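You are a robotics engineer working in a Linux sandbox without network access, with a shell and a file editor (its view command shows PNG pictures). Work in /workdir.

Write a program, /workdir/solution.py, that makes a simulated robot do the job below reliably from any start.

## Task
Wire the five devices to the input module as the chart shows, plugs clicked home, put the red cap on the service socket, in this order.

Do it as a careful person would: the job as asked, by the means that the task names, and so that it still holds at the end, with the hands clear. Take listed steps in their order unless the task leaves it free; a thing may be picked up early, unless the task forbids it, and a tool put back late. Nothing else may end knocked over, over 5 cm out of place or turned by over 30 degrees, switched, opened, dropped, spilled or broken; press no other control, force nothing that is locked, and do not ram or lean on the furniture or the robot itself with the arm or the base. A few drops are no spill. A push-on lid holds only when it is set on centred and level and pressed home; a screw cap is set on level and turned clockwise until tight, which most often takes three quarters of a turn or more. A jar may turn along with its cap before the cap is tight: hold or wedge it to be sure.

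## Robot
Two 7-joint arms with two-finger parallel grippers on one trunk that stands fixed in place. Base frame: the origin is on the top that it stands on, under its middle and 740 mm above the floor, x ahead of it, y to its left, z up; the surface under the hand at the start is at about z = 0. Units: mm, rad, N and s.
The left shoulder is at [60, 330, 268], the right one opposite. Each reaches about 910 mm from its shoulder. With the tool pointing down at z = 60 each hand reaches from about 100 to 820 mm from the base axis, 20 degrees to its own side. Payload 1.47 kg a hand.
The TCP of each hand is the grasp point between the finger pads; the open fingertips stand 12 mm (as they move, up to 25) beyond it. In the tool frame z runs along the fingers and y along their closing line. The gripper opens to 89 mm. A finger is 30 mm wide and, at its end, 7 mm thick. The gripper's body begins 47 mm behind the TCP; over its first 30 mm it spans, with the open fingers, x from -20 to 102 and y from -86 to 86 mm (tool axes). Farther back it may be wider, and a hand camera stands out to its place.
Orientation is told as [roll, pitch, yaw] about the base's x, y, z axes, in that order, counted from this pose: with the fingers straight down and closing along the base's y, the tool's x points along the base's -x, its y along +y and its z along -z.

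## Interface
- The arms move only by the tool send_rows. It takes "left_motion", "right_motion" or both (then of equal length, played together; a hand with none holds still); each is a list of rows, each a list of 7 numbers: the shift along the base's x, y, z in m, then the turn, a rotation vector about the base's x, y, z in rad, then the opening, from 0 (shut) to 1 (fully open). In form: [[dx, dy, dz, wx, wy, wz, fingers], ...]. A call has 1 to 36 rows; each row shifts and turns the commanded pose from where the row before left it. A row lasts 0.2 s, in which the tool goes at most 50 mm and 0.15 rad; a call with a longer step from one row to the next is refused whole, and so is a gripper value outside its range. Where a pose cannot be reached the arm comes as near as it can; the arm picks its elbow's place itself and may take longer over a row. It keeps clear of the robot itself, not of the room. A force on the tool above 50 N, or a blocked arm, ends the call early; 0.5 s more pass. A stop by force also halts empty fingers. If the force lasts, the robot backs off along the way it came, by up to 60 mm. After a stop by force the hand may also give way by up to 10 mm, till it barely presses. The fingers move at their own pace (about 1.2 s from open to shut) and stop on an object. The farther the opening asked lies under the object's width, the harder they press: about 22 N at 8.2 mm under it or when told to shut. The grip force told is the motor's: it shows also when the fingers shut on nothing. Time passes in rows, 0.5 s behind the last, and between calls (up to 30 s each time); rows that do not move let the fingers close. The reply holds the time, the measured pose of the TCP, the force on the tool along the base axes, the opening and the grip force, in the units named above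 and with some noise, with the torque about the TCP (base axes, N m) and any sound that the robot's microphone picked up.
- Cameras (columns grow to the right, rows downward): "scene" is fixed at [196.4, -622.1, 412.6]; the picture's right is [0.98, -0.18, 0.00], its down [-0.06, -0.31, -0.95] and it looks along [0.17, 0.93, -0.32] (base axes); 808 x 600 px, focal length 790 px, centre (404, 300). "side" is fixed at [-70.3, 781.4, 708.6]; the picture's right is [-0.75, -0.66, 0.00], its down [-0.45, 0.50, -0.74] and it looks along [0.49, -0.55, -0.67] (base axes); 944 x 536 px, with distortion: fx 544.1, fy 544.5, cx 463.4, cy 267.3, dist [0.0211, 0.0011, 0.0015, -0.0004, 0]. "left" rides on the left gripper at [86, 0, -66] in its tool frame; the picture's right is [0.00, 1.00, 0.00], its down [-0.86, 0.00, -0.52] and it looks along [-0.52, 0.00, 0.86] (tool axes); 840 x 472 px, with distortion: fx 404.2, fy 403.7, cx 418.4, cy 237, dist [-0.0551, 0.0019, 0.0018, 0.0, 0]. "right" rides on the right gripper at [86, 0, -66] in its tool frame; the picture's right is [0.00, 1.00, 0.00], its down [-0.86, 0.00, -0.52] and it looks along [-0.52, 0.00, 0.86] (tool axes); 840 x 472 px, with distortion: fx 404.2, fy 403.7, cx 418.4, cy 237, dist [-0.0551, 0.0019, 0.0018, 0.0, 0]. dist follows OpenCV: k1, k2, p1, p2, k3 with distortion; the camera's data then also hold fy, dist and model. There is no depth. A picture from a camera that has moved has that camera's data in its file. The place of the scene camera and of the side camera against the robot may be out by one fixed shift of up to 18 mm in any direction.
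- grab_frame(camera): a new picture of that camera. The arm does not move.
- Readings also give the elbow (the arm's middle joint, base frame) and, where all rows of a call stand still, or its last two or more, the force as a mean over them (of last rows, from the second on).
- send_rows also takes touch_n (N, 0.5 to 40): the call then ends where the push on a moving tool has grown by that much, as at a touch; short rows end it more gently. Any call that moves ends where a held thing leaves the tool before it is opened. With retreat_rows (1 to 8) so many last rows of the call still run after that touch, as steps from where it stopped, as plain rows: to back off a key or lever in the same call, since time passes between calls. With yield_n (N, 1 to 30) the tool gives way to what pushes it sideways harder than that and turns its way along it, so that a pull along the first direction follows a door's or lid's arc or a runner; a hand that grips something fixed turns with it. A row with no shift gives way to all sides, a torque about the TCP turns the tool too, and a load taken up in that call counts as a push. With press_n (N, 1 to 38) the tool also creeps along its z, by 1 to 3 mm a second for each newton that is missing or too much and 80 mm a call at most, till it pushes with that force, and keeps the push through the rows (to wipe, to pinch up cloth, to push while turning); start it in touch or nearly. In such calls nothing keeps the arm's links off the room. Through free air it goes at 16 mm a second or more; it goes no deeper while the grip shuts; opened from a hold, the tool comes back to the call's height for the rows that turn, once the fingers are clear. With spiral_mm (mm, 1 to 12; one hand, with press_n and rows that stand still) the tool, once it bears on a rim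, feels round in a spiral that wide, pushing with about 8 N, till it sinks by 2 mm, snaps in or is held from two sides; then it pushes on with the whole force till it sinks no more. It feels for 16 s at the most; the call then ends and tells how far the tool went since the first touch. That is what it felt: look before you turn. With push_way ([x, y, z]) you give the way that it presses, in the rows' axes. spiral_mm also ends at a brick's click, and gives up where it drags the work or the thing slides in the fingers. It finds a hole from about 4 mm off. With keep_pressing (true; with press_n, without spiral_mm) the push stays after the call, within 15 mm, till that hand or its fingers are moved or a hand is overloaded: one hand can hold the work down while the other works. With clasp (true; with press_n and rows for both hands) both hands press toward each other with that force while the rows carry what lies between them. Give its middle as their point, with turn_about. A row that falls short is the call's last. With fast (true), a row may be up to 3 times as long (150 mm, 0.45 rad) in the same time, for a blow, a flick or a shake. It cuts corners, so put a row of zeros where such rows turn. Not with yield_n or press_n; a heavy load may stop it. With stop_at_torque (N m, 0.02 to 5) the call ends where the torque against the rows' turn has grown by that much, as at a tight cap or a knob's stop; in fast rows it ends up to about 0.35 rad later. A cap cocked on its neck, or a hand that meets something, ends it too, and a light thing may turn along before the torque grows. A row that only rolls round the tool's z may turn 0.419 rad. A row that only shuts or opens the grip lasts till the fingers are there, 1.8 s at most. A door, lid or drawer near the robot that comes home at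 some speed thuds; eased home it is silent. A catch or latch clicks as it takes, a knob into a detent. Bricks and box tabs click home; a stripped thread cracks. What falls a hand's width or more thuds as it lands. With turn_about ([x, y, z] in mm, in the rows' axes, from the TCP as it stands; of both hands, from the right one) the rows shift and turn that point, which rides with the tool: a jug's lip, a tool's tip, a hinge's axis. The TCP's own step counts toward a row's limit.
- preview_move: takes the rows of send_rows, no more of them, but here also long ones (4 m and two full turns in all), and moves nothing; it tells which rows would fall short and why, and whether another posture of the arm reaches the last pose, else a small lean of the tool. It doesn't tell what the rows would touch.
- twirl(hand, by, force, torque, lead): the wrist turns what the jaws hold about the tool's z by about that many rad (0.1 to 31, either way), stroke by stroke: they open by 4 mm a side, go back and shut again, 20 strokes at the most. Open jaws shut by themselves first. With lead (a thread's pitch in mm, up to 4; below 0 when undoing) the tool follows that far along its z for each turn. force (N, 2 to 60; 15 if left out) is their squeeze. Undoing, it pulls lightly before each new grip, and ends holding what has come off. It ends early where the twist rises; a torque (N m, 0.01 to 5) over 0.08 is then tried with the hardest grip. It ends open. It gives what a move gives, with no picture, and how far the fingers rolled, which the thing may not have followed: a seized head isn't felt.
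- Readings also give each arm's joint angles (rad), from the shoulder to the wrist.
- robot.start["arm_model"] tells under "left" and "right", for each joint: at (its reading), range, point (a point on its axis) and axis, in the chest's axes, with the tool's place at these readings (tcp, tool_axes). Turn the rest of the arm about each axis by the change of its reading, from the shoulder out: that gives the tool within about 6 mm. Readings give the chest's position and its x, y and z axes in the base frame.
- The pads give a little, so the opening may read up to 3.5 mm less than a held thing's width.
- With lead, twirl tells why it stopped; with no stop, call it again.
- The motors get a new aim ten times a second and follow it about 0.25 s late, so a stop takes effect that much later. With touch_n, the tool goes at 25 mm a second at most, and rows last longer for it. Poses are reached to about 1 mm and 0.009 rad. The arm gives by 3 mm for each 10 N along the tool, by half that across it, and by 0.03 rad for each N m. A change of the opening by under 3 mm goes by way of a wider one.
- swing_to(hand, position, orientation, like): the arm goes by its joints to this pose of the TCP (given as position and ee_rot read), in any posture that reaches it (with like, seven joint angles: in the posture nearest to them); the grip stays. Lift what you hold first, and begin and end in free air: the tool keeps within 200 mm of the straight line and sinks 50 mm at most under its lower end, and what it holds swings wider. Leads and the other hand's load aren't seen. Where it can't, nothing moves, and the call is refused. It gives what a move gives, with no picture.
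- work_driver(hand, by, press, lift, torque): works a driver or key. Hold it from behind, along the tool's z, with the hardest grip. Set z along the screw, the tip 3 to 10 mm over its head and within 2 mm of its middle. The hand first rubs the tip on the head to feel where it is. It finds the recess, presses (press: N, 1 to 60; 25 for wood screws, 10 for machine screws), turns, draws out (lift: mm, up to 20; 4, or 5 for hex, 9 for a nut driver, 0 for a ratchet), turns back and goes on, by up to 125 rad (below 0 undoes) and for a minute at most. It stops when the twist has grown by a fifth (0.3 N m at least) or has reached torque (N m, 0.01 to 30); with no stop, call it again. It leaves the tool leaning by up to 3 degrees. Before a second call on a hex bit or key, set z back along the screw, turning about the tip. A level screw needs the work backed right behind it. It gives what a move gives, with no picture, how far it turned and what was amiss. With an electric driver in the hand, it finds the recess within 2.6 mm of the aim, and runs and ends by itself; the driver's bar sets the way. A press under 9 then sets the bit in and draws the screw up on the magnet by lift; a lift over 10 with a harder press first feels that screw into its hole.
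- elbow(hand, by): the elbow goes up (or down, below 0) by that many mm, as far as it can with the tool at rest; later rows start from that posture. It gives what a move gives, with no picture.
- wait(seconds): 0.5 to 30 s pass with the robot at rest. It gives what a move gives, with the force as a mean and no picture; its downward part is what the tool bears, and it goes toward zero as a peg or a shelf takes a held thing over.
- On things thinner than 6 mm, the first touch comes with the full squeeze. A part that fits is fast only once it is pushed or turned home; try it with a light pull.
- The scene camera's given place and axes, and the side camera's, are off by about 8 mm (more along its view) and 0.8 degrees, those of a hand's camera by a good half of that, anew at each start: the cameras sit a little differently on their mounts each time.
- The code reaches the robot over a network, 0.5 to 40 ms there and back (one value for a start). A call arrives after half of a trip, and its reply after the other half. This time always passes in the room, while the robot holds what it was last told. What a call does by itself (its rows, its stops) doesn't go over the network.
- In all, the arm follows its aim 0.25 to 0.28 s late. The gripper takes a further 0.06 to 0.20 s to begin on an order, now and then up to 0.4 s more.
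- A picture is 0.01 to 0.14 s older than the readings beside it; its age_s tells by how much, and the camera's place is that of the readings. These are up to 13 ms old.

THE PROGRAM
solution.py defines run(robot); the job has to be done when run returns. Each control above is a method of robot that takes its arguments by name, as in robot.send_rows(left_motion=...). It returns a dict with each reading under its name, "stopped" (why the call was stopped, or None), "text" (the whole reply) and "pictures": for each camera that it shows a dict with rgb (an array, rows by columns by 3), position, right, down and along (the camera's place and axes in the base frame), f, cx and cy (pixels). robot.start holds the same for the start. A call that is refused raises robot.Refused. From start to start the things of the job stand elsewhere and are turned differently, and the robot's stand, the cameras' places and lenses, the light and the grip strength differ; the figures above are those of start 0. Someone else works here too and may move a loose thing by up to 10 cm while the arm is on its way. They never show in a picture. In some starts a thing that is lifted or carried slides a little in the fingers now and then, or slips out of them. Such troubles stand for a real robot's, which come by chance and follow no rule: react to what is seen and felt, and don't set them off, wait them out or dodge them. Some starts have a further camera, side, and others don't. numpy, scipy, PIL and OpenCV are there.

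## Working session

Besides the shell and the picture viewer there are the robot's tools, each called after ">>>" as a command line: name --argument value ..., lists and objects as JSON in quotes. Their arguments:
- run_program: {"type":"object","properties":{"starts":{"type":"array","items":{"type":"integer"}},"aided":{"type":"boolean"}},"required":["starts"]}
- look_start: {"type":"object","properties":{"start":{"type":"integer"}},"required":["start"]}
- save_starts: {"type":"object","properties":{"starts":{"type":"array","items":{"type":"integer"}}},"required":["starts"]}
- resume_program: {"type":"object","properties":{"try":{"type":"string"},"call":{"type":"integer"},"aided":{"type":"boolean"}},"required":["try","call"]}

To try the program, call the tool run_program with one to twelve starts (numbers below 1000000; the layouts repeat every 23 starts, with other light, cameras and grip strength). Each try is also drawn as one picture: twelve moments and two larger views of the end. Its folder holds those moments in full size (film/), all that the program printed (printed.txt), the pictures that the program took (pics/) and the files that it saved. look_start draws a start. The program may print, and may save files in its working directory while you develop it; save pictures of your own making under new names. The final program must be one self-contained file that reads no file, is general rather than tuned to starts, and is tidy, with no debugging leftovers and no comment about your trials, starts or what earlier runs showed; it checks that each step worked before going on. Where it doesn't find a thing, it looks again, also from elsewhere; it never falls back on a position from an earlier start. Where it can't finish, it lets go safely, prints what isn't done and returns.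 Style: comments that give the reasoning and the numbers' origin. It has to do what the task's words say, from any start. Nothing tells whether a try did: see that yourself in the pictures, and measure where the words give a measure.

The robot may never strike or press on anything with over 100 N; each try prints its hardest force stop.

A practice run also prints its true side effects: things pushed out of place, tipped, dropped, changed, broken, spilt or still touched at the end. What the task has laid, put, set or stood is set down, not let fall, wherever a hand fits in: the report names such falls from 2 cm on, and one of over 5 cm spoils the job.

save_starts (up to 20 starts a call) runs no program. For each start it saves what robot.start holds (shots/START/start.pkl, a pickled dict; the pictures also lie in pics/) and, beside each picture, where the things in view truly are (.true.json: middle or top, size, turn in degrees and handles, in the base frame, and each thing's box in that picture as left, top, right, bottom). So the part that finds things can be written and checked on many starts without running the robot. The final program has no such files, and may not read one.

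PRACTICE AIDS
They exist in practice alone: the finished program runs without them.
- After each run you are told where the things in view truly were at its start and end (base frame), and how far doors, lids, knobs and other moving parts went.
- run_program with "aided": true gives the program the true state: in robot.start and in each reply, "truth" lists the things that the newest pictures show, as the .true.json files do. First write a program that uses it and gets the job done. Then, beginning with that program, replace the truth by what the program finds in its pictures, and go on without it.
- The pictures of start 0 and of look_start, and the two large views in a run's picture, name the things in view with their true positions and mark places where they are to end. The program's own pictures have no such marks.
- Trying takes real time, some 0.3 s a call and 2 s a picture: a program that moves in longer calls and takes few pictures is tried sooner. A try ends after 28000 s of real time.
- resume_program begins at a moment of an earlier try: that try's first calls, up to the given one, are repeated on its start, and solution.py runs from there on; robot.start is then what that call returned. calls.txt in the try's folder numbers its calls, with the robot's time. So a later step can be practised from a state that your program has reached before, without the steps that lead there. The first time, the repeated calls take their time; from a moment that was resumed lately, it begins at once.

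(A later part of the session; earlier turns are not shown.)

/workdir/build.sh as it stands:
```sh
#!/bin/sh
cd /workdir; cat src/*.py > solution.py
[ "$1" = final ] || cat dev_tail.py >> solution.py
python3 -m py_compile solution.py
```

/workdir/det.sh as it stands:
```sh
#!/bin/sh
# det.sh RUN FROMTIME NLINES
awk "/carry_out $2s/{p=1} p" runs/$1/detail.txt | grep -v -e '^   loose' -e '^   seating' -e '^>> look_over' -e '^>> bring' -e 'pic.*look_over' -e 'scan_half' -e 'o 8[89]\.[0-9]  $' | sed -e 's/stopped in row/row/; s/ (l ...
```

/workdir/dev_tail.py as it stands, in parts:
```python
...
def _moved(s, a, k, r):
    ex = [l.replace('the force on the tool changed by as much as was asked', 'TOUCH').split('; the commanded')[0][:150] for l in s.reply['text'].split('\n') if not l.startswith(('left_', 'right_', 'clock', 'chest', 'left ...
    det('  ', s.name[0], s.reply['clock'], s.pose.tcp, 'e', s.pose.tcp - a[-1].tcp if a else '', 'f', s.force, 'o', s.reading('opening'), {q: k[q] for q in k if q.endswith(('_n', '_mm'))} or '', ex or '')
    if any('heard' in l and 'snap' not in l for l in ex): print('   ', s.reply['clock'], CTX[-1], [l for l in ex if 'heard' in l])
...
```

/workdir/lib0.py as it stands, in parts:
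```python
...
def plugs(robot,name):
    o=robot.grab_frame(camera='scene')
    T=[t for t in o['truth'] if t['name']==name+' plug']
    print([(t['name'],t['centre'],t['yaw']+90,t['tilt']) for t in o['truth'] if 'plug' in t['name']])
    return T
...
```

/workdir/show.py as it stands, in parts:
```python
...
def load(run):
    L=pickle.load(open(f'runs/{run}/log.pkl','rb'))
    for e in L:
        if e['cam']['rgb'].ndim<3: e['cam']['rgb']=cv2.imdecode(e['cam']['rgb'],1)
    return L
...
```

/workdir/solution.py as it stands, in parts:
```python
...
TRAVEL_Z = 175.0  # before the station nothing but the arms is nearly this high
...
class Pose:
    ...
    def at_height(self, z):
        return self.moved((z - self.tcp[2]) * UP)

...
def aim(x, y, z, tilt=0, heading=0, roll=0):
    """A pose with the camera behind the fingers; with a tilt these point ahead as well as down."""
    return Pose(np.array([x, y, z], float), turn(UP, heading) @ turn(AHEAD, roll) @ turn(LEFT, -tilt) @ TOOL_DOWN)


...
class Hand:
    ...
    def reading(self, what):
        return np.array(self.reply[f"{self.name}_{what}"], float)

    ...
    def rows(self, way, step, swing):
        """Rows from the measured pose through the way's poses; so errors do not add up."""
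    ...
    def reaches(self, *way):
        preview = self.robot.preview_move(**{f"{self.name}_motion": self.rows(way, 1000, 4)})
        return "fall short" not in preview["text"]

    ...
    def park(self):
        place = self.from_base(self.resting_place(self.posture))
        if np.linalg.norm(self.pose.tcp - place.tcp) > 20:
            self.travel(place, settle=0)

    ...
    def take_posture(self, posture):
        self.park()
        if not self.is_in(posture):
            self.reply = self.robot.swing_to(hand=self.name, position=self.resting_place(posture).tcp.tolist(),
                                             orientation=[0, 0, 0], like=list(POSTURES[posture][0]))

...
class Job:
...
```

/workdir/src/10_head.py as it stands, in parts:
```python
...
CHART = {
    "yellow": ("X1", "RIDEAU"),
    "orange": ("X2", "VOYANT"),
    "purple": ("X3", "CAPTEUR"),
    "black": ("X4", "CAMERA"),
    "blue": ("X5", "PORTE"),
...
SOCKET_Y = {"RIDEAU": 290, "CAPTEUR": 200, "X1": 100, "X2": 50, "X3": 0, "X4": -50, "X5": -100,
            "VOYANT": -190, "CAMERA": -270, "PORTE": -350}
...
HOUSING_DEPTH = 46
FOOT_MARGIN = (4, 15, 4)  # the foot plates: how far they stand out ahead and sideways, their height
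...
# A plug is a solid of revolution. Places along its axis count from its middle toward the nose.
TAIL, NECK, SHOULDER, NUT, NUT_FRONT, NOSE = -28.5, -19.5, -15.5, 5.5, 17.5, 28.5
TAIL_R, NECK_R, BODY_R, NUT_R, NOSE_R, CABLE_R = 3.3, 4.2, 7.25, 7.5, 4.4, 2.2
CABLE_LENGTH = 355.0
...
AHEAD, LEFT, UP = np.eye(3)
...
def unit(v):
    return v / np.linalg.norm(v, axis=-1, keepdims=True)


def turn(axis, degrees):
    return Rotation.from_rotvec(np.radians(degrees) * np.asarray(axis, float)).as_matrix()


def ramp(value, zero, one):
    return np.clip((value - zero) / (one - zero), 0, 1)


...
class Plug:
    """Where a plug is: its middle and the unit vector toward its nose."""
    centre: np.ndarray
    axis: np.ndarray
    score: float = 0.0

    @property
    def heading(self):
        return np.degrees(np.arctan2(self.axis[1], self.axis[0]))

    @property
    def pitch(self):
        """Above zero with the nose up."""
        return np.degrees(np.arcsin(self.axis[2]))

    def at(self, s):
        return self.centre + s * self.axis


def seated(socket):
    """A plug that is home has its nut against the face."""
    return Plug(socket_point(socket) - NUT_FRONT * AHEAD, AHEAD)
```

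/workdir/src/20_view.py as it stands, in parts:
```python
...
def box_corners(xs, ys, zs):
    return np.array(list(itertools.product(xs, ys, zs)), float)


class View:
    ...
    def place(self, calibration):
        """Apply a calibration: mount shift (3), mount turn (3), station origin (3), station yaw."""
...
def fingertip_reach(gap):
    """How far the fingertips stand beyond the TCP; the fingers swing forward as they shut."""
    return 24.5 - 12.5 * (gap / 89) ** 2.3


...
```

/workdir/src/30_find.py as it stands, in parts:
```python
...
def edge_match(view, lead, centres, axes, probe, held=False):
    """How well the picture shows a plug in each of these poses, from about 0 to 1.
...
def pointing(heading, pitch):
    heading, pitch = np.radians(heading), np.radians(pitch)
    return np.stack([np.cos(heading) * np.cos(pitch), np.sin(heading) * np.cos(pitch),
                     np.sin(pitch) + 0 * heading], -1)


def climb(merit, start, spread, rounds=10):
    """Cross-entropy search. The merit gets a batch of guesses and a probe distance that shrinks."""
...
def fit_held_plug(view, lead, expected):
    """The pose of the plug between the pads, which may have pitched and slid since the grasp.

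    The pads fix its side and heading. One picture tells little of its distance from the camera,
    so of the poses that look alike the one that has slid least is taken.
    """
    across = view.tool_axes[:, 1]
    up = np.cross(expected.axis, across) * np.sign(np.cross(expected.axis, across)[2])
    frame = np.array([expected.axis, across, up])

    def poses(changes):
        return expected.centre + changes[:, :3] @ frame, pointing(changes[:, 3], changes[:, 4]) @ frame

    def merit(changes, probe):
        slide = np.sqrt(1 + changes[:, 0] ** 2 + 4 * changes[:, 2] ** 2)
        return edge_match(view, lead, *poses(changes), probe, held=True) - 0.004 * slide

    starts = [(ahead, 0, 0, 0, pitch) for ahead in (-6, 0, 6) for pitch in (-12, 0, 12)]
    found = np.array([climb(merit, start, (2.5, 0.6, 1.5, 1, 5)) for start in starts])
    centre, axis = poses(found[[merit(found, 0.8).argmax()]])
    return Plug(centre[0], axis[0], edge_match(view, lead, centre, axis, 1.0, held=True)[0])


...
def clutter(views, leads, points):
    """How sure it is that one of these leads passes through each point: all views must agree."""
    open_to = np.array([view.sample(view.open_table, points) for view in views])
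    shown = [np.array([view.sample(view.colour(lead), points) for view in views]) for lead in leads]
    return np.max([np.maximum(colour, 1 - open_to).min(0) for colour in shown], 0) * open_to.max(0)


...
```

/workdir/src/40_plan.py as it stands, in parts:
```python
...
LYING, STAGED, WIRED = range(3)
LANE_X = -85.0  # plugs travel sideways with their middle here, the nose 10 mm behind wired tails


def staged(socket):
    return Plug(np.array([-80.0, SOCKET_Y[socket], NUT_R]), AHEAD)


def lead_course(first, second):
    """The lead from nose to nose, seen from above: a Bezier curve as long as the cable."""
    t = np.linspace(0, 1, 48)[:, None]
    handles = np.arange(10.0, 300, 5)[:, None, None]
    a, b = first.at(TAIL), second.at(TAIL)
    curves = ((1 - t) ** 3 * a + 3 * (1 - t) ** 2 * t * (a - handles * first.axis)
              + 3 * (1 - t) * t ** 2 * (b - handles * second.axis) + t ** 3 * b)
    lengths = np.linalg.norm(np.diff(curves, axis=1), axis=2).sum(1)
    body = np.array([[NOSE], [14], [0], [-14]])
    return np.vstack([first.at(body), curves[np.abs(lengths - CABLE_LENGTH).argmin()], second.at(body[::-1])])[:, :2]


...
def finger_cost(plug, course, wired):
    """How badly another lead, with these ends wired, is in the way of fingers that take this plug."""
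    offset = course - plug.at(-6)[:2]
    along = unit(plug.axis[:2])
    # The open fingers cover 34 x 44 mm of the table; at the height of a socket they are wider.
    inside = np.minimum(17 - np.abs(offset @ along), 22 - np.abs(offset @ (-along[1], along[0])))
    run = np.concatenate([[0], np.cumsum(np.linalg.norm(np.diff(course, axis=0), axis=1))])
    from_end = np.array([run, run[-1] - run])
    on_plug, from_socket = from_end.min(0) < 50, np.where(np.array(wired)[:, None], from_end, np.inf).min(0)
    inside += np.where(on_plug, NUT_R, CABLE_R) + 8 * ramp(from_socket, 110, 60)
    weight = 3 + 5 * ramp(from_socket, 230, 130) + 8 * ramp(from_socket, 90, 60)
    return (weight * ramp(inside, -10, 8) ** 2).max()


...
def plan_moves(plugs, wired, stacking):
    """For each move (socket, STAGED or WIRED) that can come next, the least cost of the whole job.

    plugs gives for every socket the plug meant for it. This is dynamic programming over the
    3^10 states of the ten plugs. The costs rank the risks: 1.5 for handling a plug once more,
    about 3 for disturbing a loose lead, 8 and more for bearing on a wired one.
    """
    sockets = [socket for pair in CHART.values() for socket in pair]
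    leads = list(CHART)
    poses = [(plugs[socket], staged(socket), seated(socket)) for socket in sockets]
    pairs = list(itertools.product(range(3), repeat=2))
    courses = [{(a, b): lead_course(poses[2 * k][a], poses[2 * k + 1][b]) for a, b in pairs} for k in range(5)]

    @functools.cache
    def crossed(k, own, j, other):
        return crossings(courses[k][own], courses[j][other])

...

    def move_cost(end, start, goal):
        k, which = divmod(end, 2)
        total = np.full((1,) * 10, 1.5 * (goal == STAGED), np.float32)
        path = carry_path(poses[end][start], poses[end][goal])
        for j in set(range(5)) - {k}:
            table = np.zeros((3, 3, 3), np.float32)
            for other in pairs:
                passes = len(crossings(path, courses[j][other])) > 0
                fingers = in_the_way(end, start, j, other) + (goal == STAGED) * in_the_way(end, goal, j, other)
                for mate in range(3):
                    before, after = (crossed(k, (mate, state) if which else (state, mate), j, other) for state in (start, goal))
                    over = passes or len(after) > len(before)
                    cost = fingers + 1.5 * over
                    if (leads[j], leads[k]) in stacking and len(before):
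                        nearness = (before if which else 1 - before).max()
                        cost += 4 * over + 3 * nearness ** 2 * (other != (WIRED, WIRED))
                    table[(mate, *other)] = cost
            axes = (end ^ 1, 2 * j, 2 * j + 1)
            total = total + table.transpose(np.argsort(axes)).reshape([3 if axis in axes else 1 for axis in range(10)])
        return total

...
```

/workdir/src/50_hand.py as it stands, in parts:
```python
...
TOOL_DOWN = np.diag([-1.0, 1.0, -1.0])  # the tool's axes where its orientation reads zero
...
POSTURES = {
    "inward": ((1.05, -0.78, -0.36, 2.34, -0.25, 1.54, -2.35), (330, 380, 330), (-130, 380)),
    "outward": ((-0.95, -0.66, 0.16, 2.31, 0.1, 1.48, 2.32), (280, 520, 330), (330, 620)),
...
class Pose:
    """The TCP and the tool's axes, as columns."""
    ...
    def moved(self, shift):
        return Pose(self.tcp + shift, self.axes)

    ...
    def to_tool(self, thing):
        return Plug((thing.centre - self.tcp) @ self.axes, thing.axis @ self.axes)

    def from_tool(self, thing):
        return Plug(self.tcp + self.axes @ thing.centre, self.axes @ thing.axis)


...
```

```bash
cd /workdir && awk '/carry_out 120s/{p=1} /carry_out 196s/{p=0} p' runs/011_start15/detail.txt | grep -e unreach -e posture -e choice | cut -c1-120 | uniq | head -50; python3 - <<'EOF'
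import json,glob,numpy as np
for s in range(23):
    T={}
    for f in glob.glob(f'shots/{s}/**/*.true.json',recursive=True):
        d=json.load(open(f)); d=d if isinstance(d,list) else d.get('things',d)
        for t in d:
            if 'plug' in t['name']: T[(t['name'],tuple(t['centre']))]=t
    print(s,' '.join(f"{n[:3]}({c[0]:.0f},{c[1]:.0f})" for (n,c) in sorted(T,key=lambda k:k[1][1]) if abs(c[1])>200 and c[0]<315))
EOF
```

```text
   choice ('RIDEAU', '(-190,193,8 h31 p-2 s0.95)', 2)
   unreachable left inward [-198.   188.3   26.2] [-26.7 299.2  60.9]
   unreachable left inward [-200.3  186.9   27.4] [-29.5 299.7  61.9]
   unreachable left inward [-199.4  187.4   24.6] [-28.4 298.4  59.5]
   unreachable left inward [-202.8  185.4   28.2] [-32.5 290.   65.2]
   posture left ('inward',) 136.0 [0.99, -1.04, -0.65, 2.3, -0.56, 1.74, -2.62]
   unreachable left inward [-198.   188.3   26.2] [-26.7 299.2  60.9]
   unreachable left inward [-200.3  186.9   27.4] [-29.5 299.7  61.9]
   unreachable left inward [-199.4  187.4   24.6] [-28.4 298.4  59.5]
   unreachable left inward [-202.8  185.4   28.2] [-32.5 290.   65.2]
   posture left ('outward',) 142.5 [-0.94, -0.65, 0.16, 2.31, 0.1, 1.48, 2.32]
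   unreachable left outward [-198.   188.3   26.2] [-26.7 299.2  60.9]
   unreachable left outward [-200.3  186.9   27.4] [-29.5 299.7  61.9]
   unreachable left outward [-199.4  187.4   24.6] [-28.4 298.4  59.5]
   unreachable left outward [-202.8  185.4   28.2] [-32.5 290.   65.2]
   posture left ('outward',) 142.5 [-0.94, -0.65, 0.16, 2.31, 0.1, 1.48, 2.32]
   unreachable left outward [-198.   188.3   26.2] [-26.7 299.2  60.9]
   unreachable left outward [-200.3  186.9   27.4] [-29.5 299.7  61.9]
   unreachable left outward [-199.4  187.4   24.6] [-28.4 298.4  59.5]
   unreachable left outward [-202.8  185.4   28.2] [-32.5 290.   65.2]
   unreachable left outward [-198.   188.3   26.2] [-89.2 290.   25.9]
   unreachable left outward [-200.3  186.9   27.4] [-92. 290.  27.]
   unreachable left outward [-196.   189.5   24.6] [-86.9 290.   24.4]
   unreachable left outward [-202.8  185.4   28.2] [-95.  290.   27.7]
   posture left ('outward',) 142.5 [-0.94, -0.65, 0.16, 2.31, 0.1, 1.48, 2.32]
   unreachable left outward [-198.   188.3   26.2] [-89.2 290.   25.9]
   unreachable left outward [-200.3  186.9   27.4] [-92. 290.  27.]
   unreachable left outward [-196.   189.5   24.6] [-86.9 290.   24.4]
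   unreachable left outward [-202.8  185.4   28.2] [-95.  290.   27.7]
   posture left ('inward',) 149.5 [0.91, -1.0, -0.62, 2.31, -0.52, 1.7, -2.69]
   unreachable left inward [-198.   188.3   26.2] [-89.2 290.   25.9]
   unreachable left inward [-200.3  186.9   27.4] [-92. 290.  27.]
   unreachable left inward [-196.   189.5   24.6] [-86.9 290.   24.4]
   unreachable left inward [-202.8  185.4   28.2] [-95.  290.   27.7]
   posture left ('inward',) 150.4 [0.9, -1.0, -0.62, 2.31, -0.52, 1.7, -2.69]
   unreachable left inward [-198.   188.3   26.2] [-89.2 290.   25.9]
   unreachable left inward [-200.3  186.9   27.4] [-92. 290.  27.]
   unreachable left inward [-196.   189.5   24.6] [-86.9 290.   24.4]
   unreachable left inward [-202.8  185.4   28.2] [-95.  290.   27.7]
   unreachable left inward [-198.   188.3   26.2] [-94.2 241.4  25.9]
   unreachable left inward [-200.3  186.9   27.4] [-97.  241.4  27. ]
   unreachable left inward [-196.   189.5   24.6] [-91.9 241.4  24.4]
   unreachable left inward [-202.8  185.4   28.2] [-100.   241.4   27.7]
   posture left ('inward',) 151.5 [0.9, -1.0, -0.62, 2.31, -0.52, 1.7, -2.69]
   unreachable left inward [-198.   188.3   26.2] [-94.2 241.4  25.9]
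   unreachable left inward [-200.3  186.9   27.4] [-97.  241.4  27. ]
   unreachable left inward [-196.   189.5   24.6] [-91.9 241.4  24.4]
   unreachable left inward [-202.8  185.4   28.2] [-100.   241.4   27.7]
   posture left ('outward',) 157.9 [-0.96, -0.66, 0.17, 2.31, 0.1, 1.48, 2.31]
   unreachable left outward [-198.   188.3   26.2] [-94.2 241.4  25.9]
0 bla(272,221) yel(282,461) yel(307,546)
1 
2 blu(277,-259)
3 blu(243,-231)
4 
5 blu(281,-250) yel(305,322)
6 
7 yel(294,287)
8 
9 
10 yel(260,205)
11 
12 
13 
14 yel(289,412)
15 blu(268,-252) yel(283,217) yel(239,293)
16 blu(288,-255) pur(312,239)
17 
18 yel(241,264)
19 blu(277,-251)
20 
21 
22 
```

```bash
cd /workdir && cat > exp2.py <<'EOF'


def _run(robot):
    job = Job(robot)
    for h in job.hands.values(): h.park()
    pts = [(240, 293), (200, 330), (240, 400), (170, 250), (200, 150), (150, 0)]
    for name, posture, other in (("left", "inward", "inward"), ("left", "outward", "inward"), ("right", "inward", "outward")):
        o = job.hands["right" if name == "left" else "left"]; o.take_posture(other)
        h = job.hands[name]; h.take_posture(posture)
        print(name, posture, h.reading("joint angles").round(2).tolist())
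        for x, y in pts:
            out = []
            for tilt in (10, 0, -12, -25):
                s = ''
                for heading in (-90, -60, -30, 0, 30, 60, 90):
                    p = aim(x, y, 26, tilt, heading)
                    s += '#' if h.reaches(p.at_height(TRAVEL_Z), p) else ('+' if h.reaches(p.at_height(80), p) else '.')
                out.append(s)
            print('  ', x, y, ' '.join(out))
    h = job.hands["left"]; h.take_posture("inward")
    p = aim(240, 293, 26, 10, 30)
    print(robot.preview_move(left_motion=h.rows([p.at_height(TRAVEL_Z), p], 1000, 4))["text"])
EOF
./build.sh && cat exp2.py >> solution.py
```

```text
(no output)
```

>>> run_program --starts '[15]' --aided true

```text
start 15: the program ran to its end; ended at 49 s after 819 calls; force stops 0; side effects: none; picture: runs/012_start15/film.png
truly, at the start (base frame, mm): yellow lead middle [160.0, 196.0, 5.0]; yellow plug middle [239.0, 293.0, 8.0], turned -60.0 degrees; yellow plug middle [283.0, 217.0, 8.0], turned -61.0 degrees; orange lead middle [254.0, 76.0, 3.0]; orange plug middle [375.0, 108.0, 8.0], turned -96.0 degrees; orange plug middle [365.0, 20.0, 8.0], turned -96.0 degrees; purple lead middle [252.0, 203.0, 3.0]; purple plug middle [360.0, 266.0, 8.0], turned -80.0 degrees; purple plug middle [375.0, 179.0, 8.0], turned -80.0 degrees; black lead middle [217.0, -31.0, 3.0]; black plug middle [342.0, -22.0, 8.0], turned -106.0 degrees; black plug middle [317.0, -107.0, 8.0], turned -106.0 degrees; blue lead middle [170.0, -175.0, 3.0]; blue plug middle [294.0, -169.0, 8.0], turned -108.0 degrees; blue plug middle [268.0, -252.0, 8.0], turned -108.0 degrees; service socket middle [452.0, 100.0, 90.0], turned -90.0 degrees
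truly, at the end (base frame, mm): yellow lead middle [160.0, 196.0, 5.0]; yellow plug middle [239.0, 293.0, 8.0], turned -60.0 degrees; yellow plug middle [283.0, 217.0, 8.0], turned -61.0 degrees; orange lead middle [254.0, 76.0, 3.0]; orange plug middle [375.0, 108.0, 8.0], turned -96.0 degrees; orange plug middle [365.0, 20.0, 8.0], turned -96.0 degrees; purple lead middle [252.0, 203.0, 3.0]; purple plug middle [360.0, 266.0, 8.0], turned -80.0 degrees; purple plug middle [375.0, 179.0, 8.0], turned -80.0 degrees; black lead middle [217.0, -31.0, 3.0]; black plug middle [342.0, -22.0, 8.0], turned -106.0 degrees; black plug middle [317.0, -107.0, 8.0], turned -106.0 degrees; blue lead middle [170.0, -175.0, 3.0]; blue plug middle [294.0, -169.0, 8.0], turned -108.0 degrees; blue plug middle [268.0, -252.0, 8.0], turned -108.0 degrees; service socket middle [452.0, 100.0, 90.0], turned -90.0 degrees
left inward [0.9, -0.99, -0.62, 2.31, -0.51, 1.7, -2.69]
   240 293 ......# ..##### .###### #######
   200 330 ....... ....... ....... .#####.
   240 400 ......# ...#### ..##### ..#####
   170 250 ....... ....... ...#... ####...
   200 150 .###### ####### ####### ######.
   150 0 ###.### ####### ####### .######
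left outward [-0.95, -0.66, 0.17, 2.31, 0.1, 1.48, 2.31]
   240 293 ....... ....... ####... #####..
   200 330 ....... ....... ....... .###+..
   240 400 ##..... ###.... #####.. ######.
   170 250 ....... ....... ....... ###....
   200 150 +...... ##..... ###.... ####...
   150 0 ##..... ###.... ###.... ###....
right inward [0.9, -0.99, -0.62, 2.31, -0.52, 1.7, -2.69]
   240 293 +....+. ++++++. +#+++++ +##+...
   200 330 ....... ....... ....... .......
   240 400 ......+ ....... .+..... .#.....
   170 250 ....... ....... ....... +..+...
   200 150 #.####. #+####. #+####. ######.
   150 0 ###.### ####### ####### ######.
left hand would fall short: row 2 (row 2: joint 2, 4 at its end (1 is at the shoulder); short by 60.0 mm and 0.0 rad; another posture of the arm reaches the last pose)
cpu 2
```

```bash
cd /workdir && ./det.sh 011_start4 405 32 | tail -24; grep -h -c 'heard: snap' runs/011_*/detail.txt; grep -h 'press_n' runs/011_*/detail.txt | cut -c1-330
```

```text
>> plug_in 
   r 419.2 [ -58.8 -100.1   63.7] e [ 0.3 -0.1  2.6] f [-0.8 -0.3  0.1] o 15.8  
   pic 68 plug_in
   held (-50,-100,47 h2 p2 s0.96) nose moved [0.2 1.1 0.9]
   r 421.4 [ -41.6 -101.3   61.1] e [ 0.2 -1.  -0.5] f [-0.   0.2  0.2] o 15.8  
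   r 423.6 [-25.1 -99.8  60.5] e [-13.3   0.5  -1.1] f [-0.1  1.6 -2.9] o 14.9 T20} ['heard: snap', 'row 9: TOUCH']
   r 424.8 [-25.1 -99.9  61.7] e  f [ 0.7 -0.3 -0.3] o 24.9  
   r 426.1 [ -40.8 -100.2  126.6] e [-2.2 -0.2  0.1] f [-0.2  0.8 -0.8] o 24.9  
>> check_wiring 
   drifted left [1.55, -1.44, -0.66, 2.23, -0.8, 2.14, -2.21]
   pic 69 check_wiring
   pic 70 check_wiring
   drifted left [1.55, -1.44, -0.66, 2.23, -0.8, 2.14, -2.21]
   pic 71 check_wiring
   pic 72 check_wiring
   drifted right [1.07, -1.1, -0.67, 2.3, -0.61, 1.78, -2.57]
   drifted left [1.55, -1.44, -0.66, 2.23, -0.8, 2.14, -2.21]
   posture left ('inward',) 437.7 [0.91, -0.98, -0.62, 2.31, -0.52, 1.7, -2.69]
   pic 73 check_wiring
   pic 74 check_wiring
>> put_cap_on 
>> pick_cap 
   drifted left [0.94, -1.01, -0.64, 2.29, -0.54, 1.73, -2.67]
   drifted right [1.07, -1.1, -0.67, 2.3, -0.61, 1.78, -2.57]
7
8
9
9
11
11
```

```bash
cd /workdir && cp -r src src_011 && python3 - <<'EOF'
import re
def sub(f,a,b):
    s=open(f).read(); assert s.count(a)==1,(f,a,s.count(a)); open(f,'w').write(s.replace(a,b))
# held fit
sub('src/30_find.py','''    The pads fix its side and heading. One picture tells little of its distance from the camera,
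    so of the poses that look alike the one that has slid least is taken.
''','''    The pads fix its side and heading. One picture tells little of its distance from the camera, so
    of the poses that look alike the one that has slid least is taken, and down rather than along.
''')
sub('src/30_find.py','''        slide = np.sqrt(1 + changes[:, 0] ** 2 + 4 * changes[:, 2] ** 2)
        return edge_match(view, lead, *poses(changes), probe, held=True) - 0.004 * slide

    starts = [(ahead, 0, 0, 0, pitch) for ahead in (-6, 0, 6) for pitch in (-12, 0, 12)]
    found = np.array([climb(merit, start, (2.5, 0.6, 1.5, 1, 5)) for start in starts])
''','''        unlikely = np.abs(changes) @ (0.03, 0.01, 0.012, 0.01, 0.004)
        return edge_match(view, lead, *poses(changes), probe, held=True) - unlikely

    starts = [(0, 0, rise, 0, pitch) for rise in (0, -4, -8) for pitch in (-8, 0, 12)]
    found = np.array([climb(merit, start, (1.5, 0.6, 2, 1, 5)) for start in starts])
''')
sub('src/50_hand.py','(1.05, -0.78, -0.36, 2.34, -0.25, 1.54, -2.35)','(0.9, -0.99, -0.62, 2.31, -0.51, 1.7, -2.69)')
sub('src/10_head.py','TAIL, NECK, SHOULDER, NUT, NUT_FRONT, NOSE = -28.5, -19.5, -15.5, 5.5, 17.5, 28.5','TAIL, NECK, SHOULDER, NUT_FRONT, NOSE = -28.5, -19.5, -15.5, 17.5, 28.5')
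sub('src/50_hand.py','''    @property
    def force(self):
        return self.reading("wrist_force") @ self.to_base

''','')
sub('dev_tail.py',"'f', s.force,","'f', s.reading('wrist_force'),")
# planner
sub('src/40_plan.py','''    weight = 3 + 5 * ramp(from_socket, 230, 130) + 8 * ramp(from_socket, 90, 60)
''','''    weight = 3 + 5 * np.maximum(on_plug, ramp(from_socket, 230, 130)) + 8 * ramp(from_socket, 90, 60)
''')
sub('src/40_plan.py','''    body = np.array([[NOSE], [14], [0], [-14]])
    return np.vstack([first.at(body), curves[np.abs(lengths - CABLE_LENGTH).argmin()], second.at(body[::-1])])[:, :2]
''','''    cable = curves[np.abs(lengths - CABLE_LENGTH).argmin()]
    return np.vstack([first.at(ALONG_PLUG), cable, second.at(ALONG_PLUG[::-1])])[:, :2]
''')
sub('src/40_plan.py','''the nose 10 mm behind wired tails
''','''the nose 10 mm behind wired tails
ALONG_PLUG = np.array([[NOSE], [14], [0], [-14]])
''')
sub('src/40_plan.py','''3^10 states of the ten plugs. The costs rank the risks: 1.5 for handling a plug once more,
    about 3 for disturbing a loose lead, 8 and more for bearing on a wired one.
''','''3^10 states of the ten plugs. The costs rank the risks: 2.5 for handling a plug once more,
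    about 3 for disturbing a loose cable, 8 and more for bearing on a plug or on a wired cable.
''')
sub('src/40_plan.py','''        total = np.full((1,) * 10, 1.5 * (goal == STAGED), np.float32)
        path''','''        beside = [finger_cost(poses[end][start], mate.at(ALONG_PLUG)[:, :2], (False, False)) for mate in poses[end ^ 1]]
        total = spread(np.float32(beside) + 2.5 * (goal == STAGED), (end ^ 1,))
        path''')
sub('src/40_plan.py','''                    before, after = (crossed(k, (mate, state) if which else (state, mate), j, other) for state in (start, goal))
''','''                    before, after = (crossed(k, (mate, state) if which else (state, mate), j, other)
                                     for state in (start, goal))
''')
sub('src/40_plan.py','''            axes = (end ^ 1, 2 * j, 2 * j + 1)
            total = total + table.transpose(np.argsort(axes)).reshape([3 if axis in axes else 1 for axis in range(10)])
''','''            total = total + spread(table, (end ^ 1, 2 * j, 2 * j + 1))
''')
sub('src/40_plan.py','''    def move_cost(end, start, goal):
''','''    def spread(table, ends):
        """A table over the states of some plugs, shaped to broadcast over those of all ten."""
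        return table.transpose(np.argsort(ends)).reshape([3 if end in ends else 1 for end in range(10)])

    def move_cost(end, start, goal):
''')
EOF
cat > src/60_grasp.py <<'EOF'
# ---------------------------------------------------------------- grasps and the room they need

OPEN_GAP = 25.0  # 5 mm of play on either side of a plug
HOVER = 52.0  # lifted by this, the fingertips are above all cables

# Boxes are pairs of their lowest and highest corner. These are the housings and their feet.
HOUSING_BOXES = np.array([((-ahead, y - half - aside, -50), (HOUSING_DEPTH, y + half + aside, height))
                          for y, half, top in HOUSINGS for ahead, aside, height in ((0, 0, top), FOOT_MARGIN)], float)
# In the tool's frame, as the side camera shows them: the gripper's body, its motor and its camera.
BODY_BOXES = np.array([((-25, -50, -130), (25, 50, -47)), ((-56, -25, -130), (-25, 25, -78)),
                       ((25, -35, -105), (102, 35, -64))], float)


def finger_boxes(gap):
    """The tips, the pads and two pairs of links in the tool's frame, each pair with what lies between."""
    tip = fingertip_reach(gap)
    return np.array([((-15, -gap / 2 - thick, tip - far), (15, gap / 2 + thick, tip - near))
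                     for thick, near, far in ((7, 0, 12), (11, 12, 33), (24, 36, 55), (41, 60, 80))])


def box_points(xs, ys, zs, spacing):
    """Points that fill a box, its corners among them."""
    return box_corners(*(np.linspace(a, b, int(abs(b - a) / spacing) + 2) for a, b in (xs, ys, zs)))


@functools.cache
def gripper_points(gap):
    return np.concatenate([box_points(*box.T, 14) for box in finger_boxes(gap)]
                          + [box_points(*box.T, 20) for box in BODY_BOXES])


def distances(points, boxes):
    """From each point to the nearest box; below zero inside one."""
    beyond = np.maximum(boxes[:, 0] - points[:, None], points[:, None] - boxes[:, 1])
    return (np.linalg.norm(np.maximum(beyond, 0), axis=2) + np.minimum(beyond.max(2), 0)).min(1)


def housing_room(pose, gap, lifts=(0, 25, HOVER)):
    """The least distance from the gripper, also when lifted by so much, to the housings."""
    points = np.concatenate([pose.tcp + lift * UP + gripper_points(gap) @ pose.axes.T for lift in lifts])
    return distances(points[points[:, 0] > -25], HOUSING_BOXES).min(initial=20)


def beads(plugs):
    """Middles and radii of balls that together fill these plugs."""
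    places = np.arange(TAIL - 4, NOSE, 4)
    radii = np.interp(places, (TAIL - 4, TAIL, NECK, SHOULDER + 2, NUT_FRONT - 4, NUT_FRONT + 2),
                      (CABLE_R, TAIL_R, NECK_R, BODY_R, NUT_R, NOSE_R))
    return np.reshape([plug.at(places[:, None]) for plug in plugs], (-1, 3)), np.tile(radii, len(plugs))


def plug_room(pose, gap, plugs, lifts=(0, 10, 20, 30, 40)):
    """The least distance from the gripper, also when lifted by so much, to these plugs."""
    middles, radii = beads(plugs)
    boxes = np.concatenate([finger_boxes(gap), BODY_BOXES])
    return min((distances((middles - pose.tcp - lift * UP) @ pose.axes, boxes) - radii).min(initial=20)
               for lift in lifts)


def tip_height(pose):
    return (pose.tcp + box_corners(*finger_boxes(2 * NUT_R)[0].T) @ pose.axes.T)[:, 2].min()


def holding(grip, place, roll=0):
    """The pose that brings a plug, held at grip in the tool's frame, to this place."""
    across = unit(np.cross(grip.axis, UP))
    in_tool = np.array([grip.axis, across, np.cross(grip.axis, across)])
    axes = turn(UP, place.heading) @ turn(LEFT, -place.pitch) @ turn(AHEAD, roll) @ in_tool
    return Pose(place.centre - axes @ grip.centre, axes)


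def plugging_pose(grip, socket, wired):
    """(pose, roll, room) with the plug home. The hand rolls round the plug to pass a tall device."""
    others = [seated(other) for other in wired - {socket}]
    options = []
    for roll in (0, -15, -30, -38, 15, 30):
        pose = holding(grip, seated(socket), roll)
        options.append((pose, roll, min(housing_room(pose, OPEN_GAP, (0, 25)), plug_room(pose, OPEN_GAP, others))))
        if options[-1][2] > 4:
            break
    return max(options, key=lambda option: option[2] - 0.02 * abs(option[1]))


@dataclass
class Grasp:
    pose: Pose
    width: float  # of the plug or cable between the pads
    gap: float
    grip: Plug  # the plug in the tool's frame
    cost: float
    pluggable: bool  # else the plug can only be laid down better


# Where along a plug the pads may take it: its width there and the cost. The best is the front of
# the body, with the pads 8 mm short of the nut's front, so that they do not meet the housing.
# The nut, the tail and the cable serve to draw a plug out from among others.
GRASP_PLACES = {-6: (15, 0), -10: (15, 0.4), -3: (15, 0.4), -14: (15, 1.2),
                8: (15, 0.5), 18: (15, 2), -37: (8, 2), -46: (4.5, 3)}


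def plug_grasps(plug, lead, wired, loose, views):
    """Ways to take this plug from among the other things. The views, if any, show the cables.

    A tilt of 10 degrees keeps the gripper's back off the devices when plugging. Tilted the other
    way, the hand reaches plugs that lie too near its own shoulder.
    """
    homes = [seated(socket) for socket in wired]
    grasps = []
    for flip, (s, (width, place_cost)) in itertools.product((0, 180), GRASP_PLACES.items()):
        heading, pitch = (plug.heading + flip + 180) % 360 - 180, plug.pitch * (-1 if flip else 1)
        tilts = [pitch + 10, pitch + 3, pitch + 17, 24] + [10] * int(abs(pitch) > 10)
        tilts += [-12, -25] * int(plug.centre[0] < -130)
        for tilt, play in itertools.product(tilts * int(abs(heading) < 115), (10, 5)):
            point = plug.at(s)
            pose = aim(*point[:2], max(point[2], CABLE_R), tilt, heading)
            pose = pose.moved((8 - fingertip_reach(2 * NUT_R)) * pose.axes[:, 2])
            pose = pose.moved(min(tip_height(pose) - 0.5, 0) / -pose.axes[2, 2] * pose.axes[:, 2])
            gap = width + play
            if not -26 < tilt < 33 or housing_room(pose, gap) < 1.5:
                continue
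            cost = (place_cost + 0.1 * abs(tilt - pitch - 10) + 0.7 * (play < 10) + 2 * bool(flip)
                    + 14 * ramp(plug_room(pose, gap, homes), 4, -3) + 10 * ramp(plug_room(pose, gap, loose), 3, -3))
            if views:
                cost += cable_cost(pose, gap, views, set(CHART) - {lead})
            pluggable = SHOULDER < s < 0 < tilt - pitch < 25 and not flip
            grasps.append(Grasp(pose, width, gap, pose.to_tool(plug), cost, pluggable))
    return grasps


def cable_cost(pose, gap, views, leads):
    """About 3 for each cable that the fingers would come down on, 1.5 for one between them."""
    tip = fingertip_reach(gap)
    cost = 0
    for weight, across in ((3, (gap / 2, gap / 2 + 10)), (3, (-gap / 2 - 10, -gap / 2)), (1.5, (-gap / 2, gap / 2))):
        sole = pose.tcp + box_points((-16, 16), across, (tip, tip), 2)[::2] @ pose.axes.T
        columns = sole[:, None] + np.arange(1.0, 48, 3)[:, None] * UP
        # A cable along the whole finger covers 32 x 4.4 mm, which is 35 of these columns.
        cost += weight * min(clutter(views, leads, columns).max(1).sum() / 35, 1.5)
    return cost


def is_covered(plug, lead, views):
    """Whether another cable passes over the plug's front, so that lifting it would hook that cable."""
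    front = plug.at(np.arange(2.0, NOSE + 16, 2)[:, None])
    columns = front[:, None] + np.arange(3.0, 42, 3)[:, None] * UP
    aside = 11 * unit(np.cross(plug.axis, UP))  # clear of the plug's own nose, which is black
    return all(clutter(views, set(CHART) - {lead}, columns + side * aside).max() > 0.6 for side in (-1, 1))


def laid_at(grip, place):
    """The place, with the plug's nose raised if else the hand would lean toward the devices."""
    pitch = max(np.degrees(np.arcsin(-grip.axis[2])), 0)
    return Plug(place.centre - SHOULDER * np.sin(np.radians(pitch)) * UP, pointing(place.heading, pitch))


def carrying_way(grip, start, place, roll=0):
    """Poses that take a held plug over the wired cables, which are up to 48 mm high, to a place."""
    lane = lambda x, y, heading: Plug(np.array([min(x, LANE_X), y, 57.0]), pointing(heading, place.pitch))
    here = start.from_tool(grip)
    way = [start.moved((57 - here.centre[2]) * UP)]
    if here.centre[0] > LANE_X - 20:
        way.append(holding(grip, lane(LANE_X, here.centre[1], (here.heading + place.heading) / 2)))
    return way + [holding(grip, lane(*place.centre[:2], place.heading), roll), holding(grip, place, roll)]


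def holding_cap(grip, centre):
    """The pose that brings the cap, held at grip in the tool's frame, upright to this place."""
    axes = Rotation.align_vectors([UP], [TOOL_DOWN @ grip.axis])[0].as_matrix() @ TOOL_DOWN
    return Pose(centre - axes @ grip.centre, axes)


def cap_way(start, end):
    """Poses that take the cap along the lane, just above the cables, to 25 mm over its place."""
    low = 85.0
    high = max(low, end.tcp[2] + 25)
    lane = lambda pose, z: aim(LANE_X, pose.tcp[1], z)
    return [start.at_height(low), lane(start, low), lane(end, low), lane(end, high), end.at_height(high),
            end.moved(25 * UP)]


EOF
python3 - <<'EOF'
import glob,numpy as np
exec(''.join(open(f).read() for f in sorted(glob.glob('/workdir/src/*.py'))))
p=Plug(np.array([-160.,0,7.5]),AHEAD)
for t in (10,-12,-25):
    pose=aim(-160,0,26,t); g=pose.to_tool(p); print(t,g.axis.round(2), laid_at(g,staged('X3')).pitch, holding(g,laid_at(g,staged('X3'))).axes[:,2].round(2))
g=aim(-168,0,24,10).to_tool(p)
for s in SOCKET_Y: print(s,plugging_pose(g,s,set(SOCKET_Y))[1:])
EOF
```

```text
10 [-0.98  0.    0.17] 0.0 [ 0.17  0.   -0.98]
-12 [-0.98  0.   -0.21] 12.000000000000002 [ 0.  0. -1.]
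-25 [-0.91  0.   -0.42] 25.0 [-0.  0. -1.]
RIDEAU (-30, np.float64(6.59051935178795))
CAPTEUR (0, np.float64(6.59051935178795))
X1 (0, np.float64(6.59051935178795))
X2 (0, np.float64(6.59051935178795))
X3 (0, np.float64(6.59051935178795))
X4 (0, np.float64(6.59051935178795))
X5 (0, np.float64(6.59051935178795))
VOYANT (0, np.float64(6.59051935178795))
CAMERA (0, np.float64(6.59051935178795))
PORTE (0, np.float64(6.59051935178795))
```

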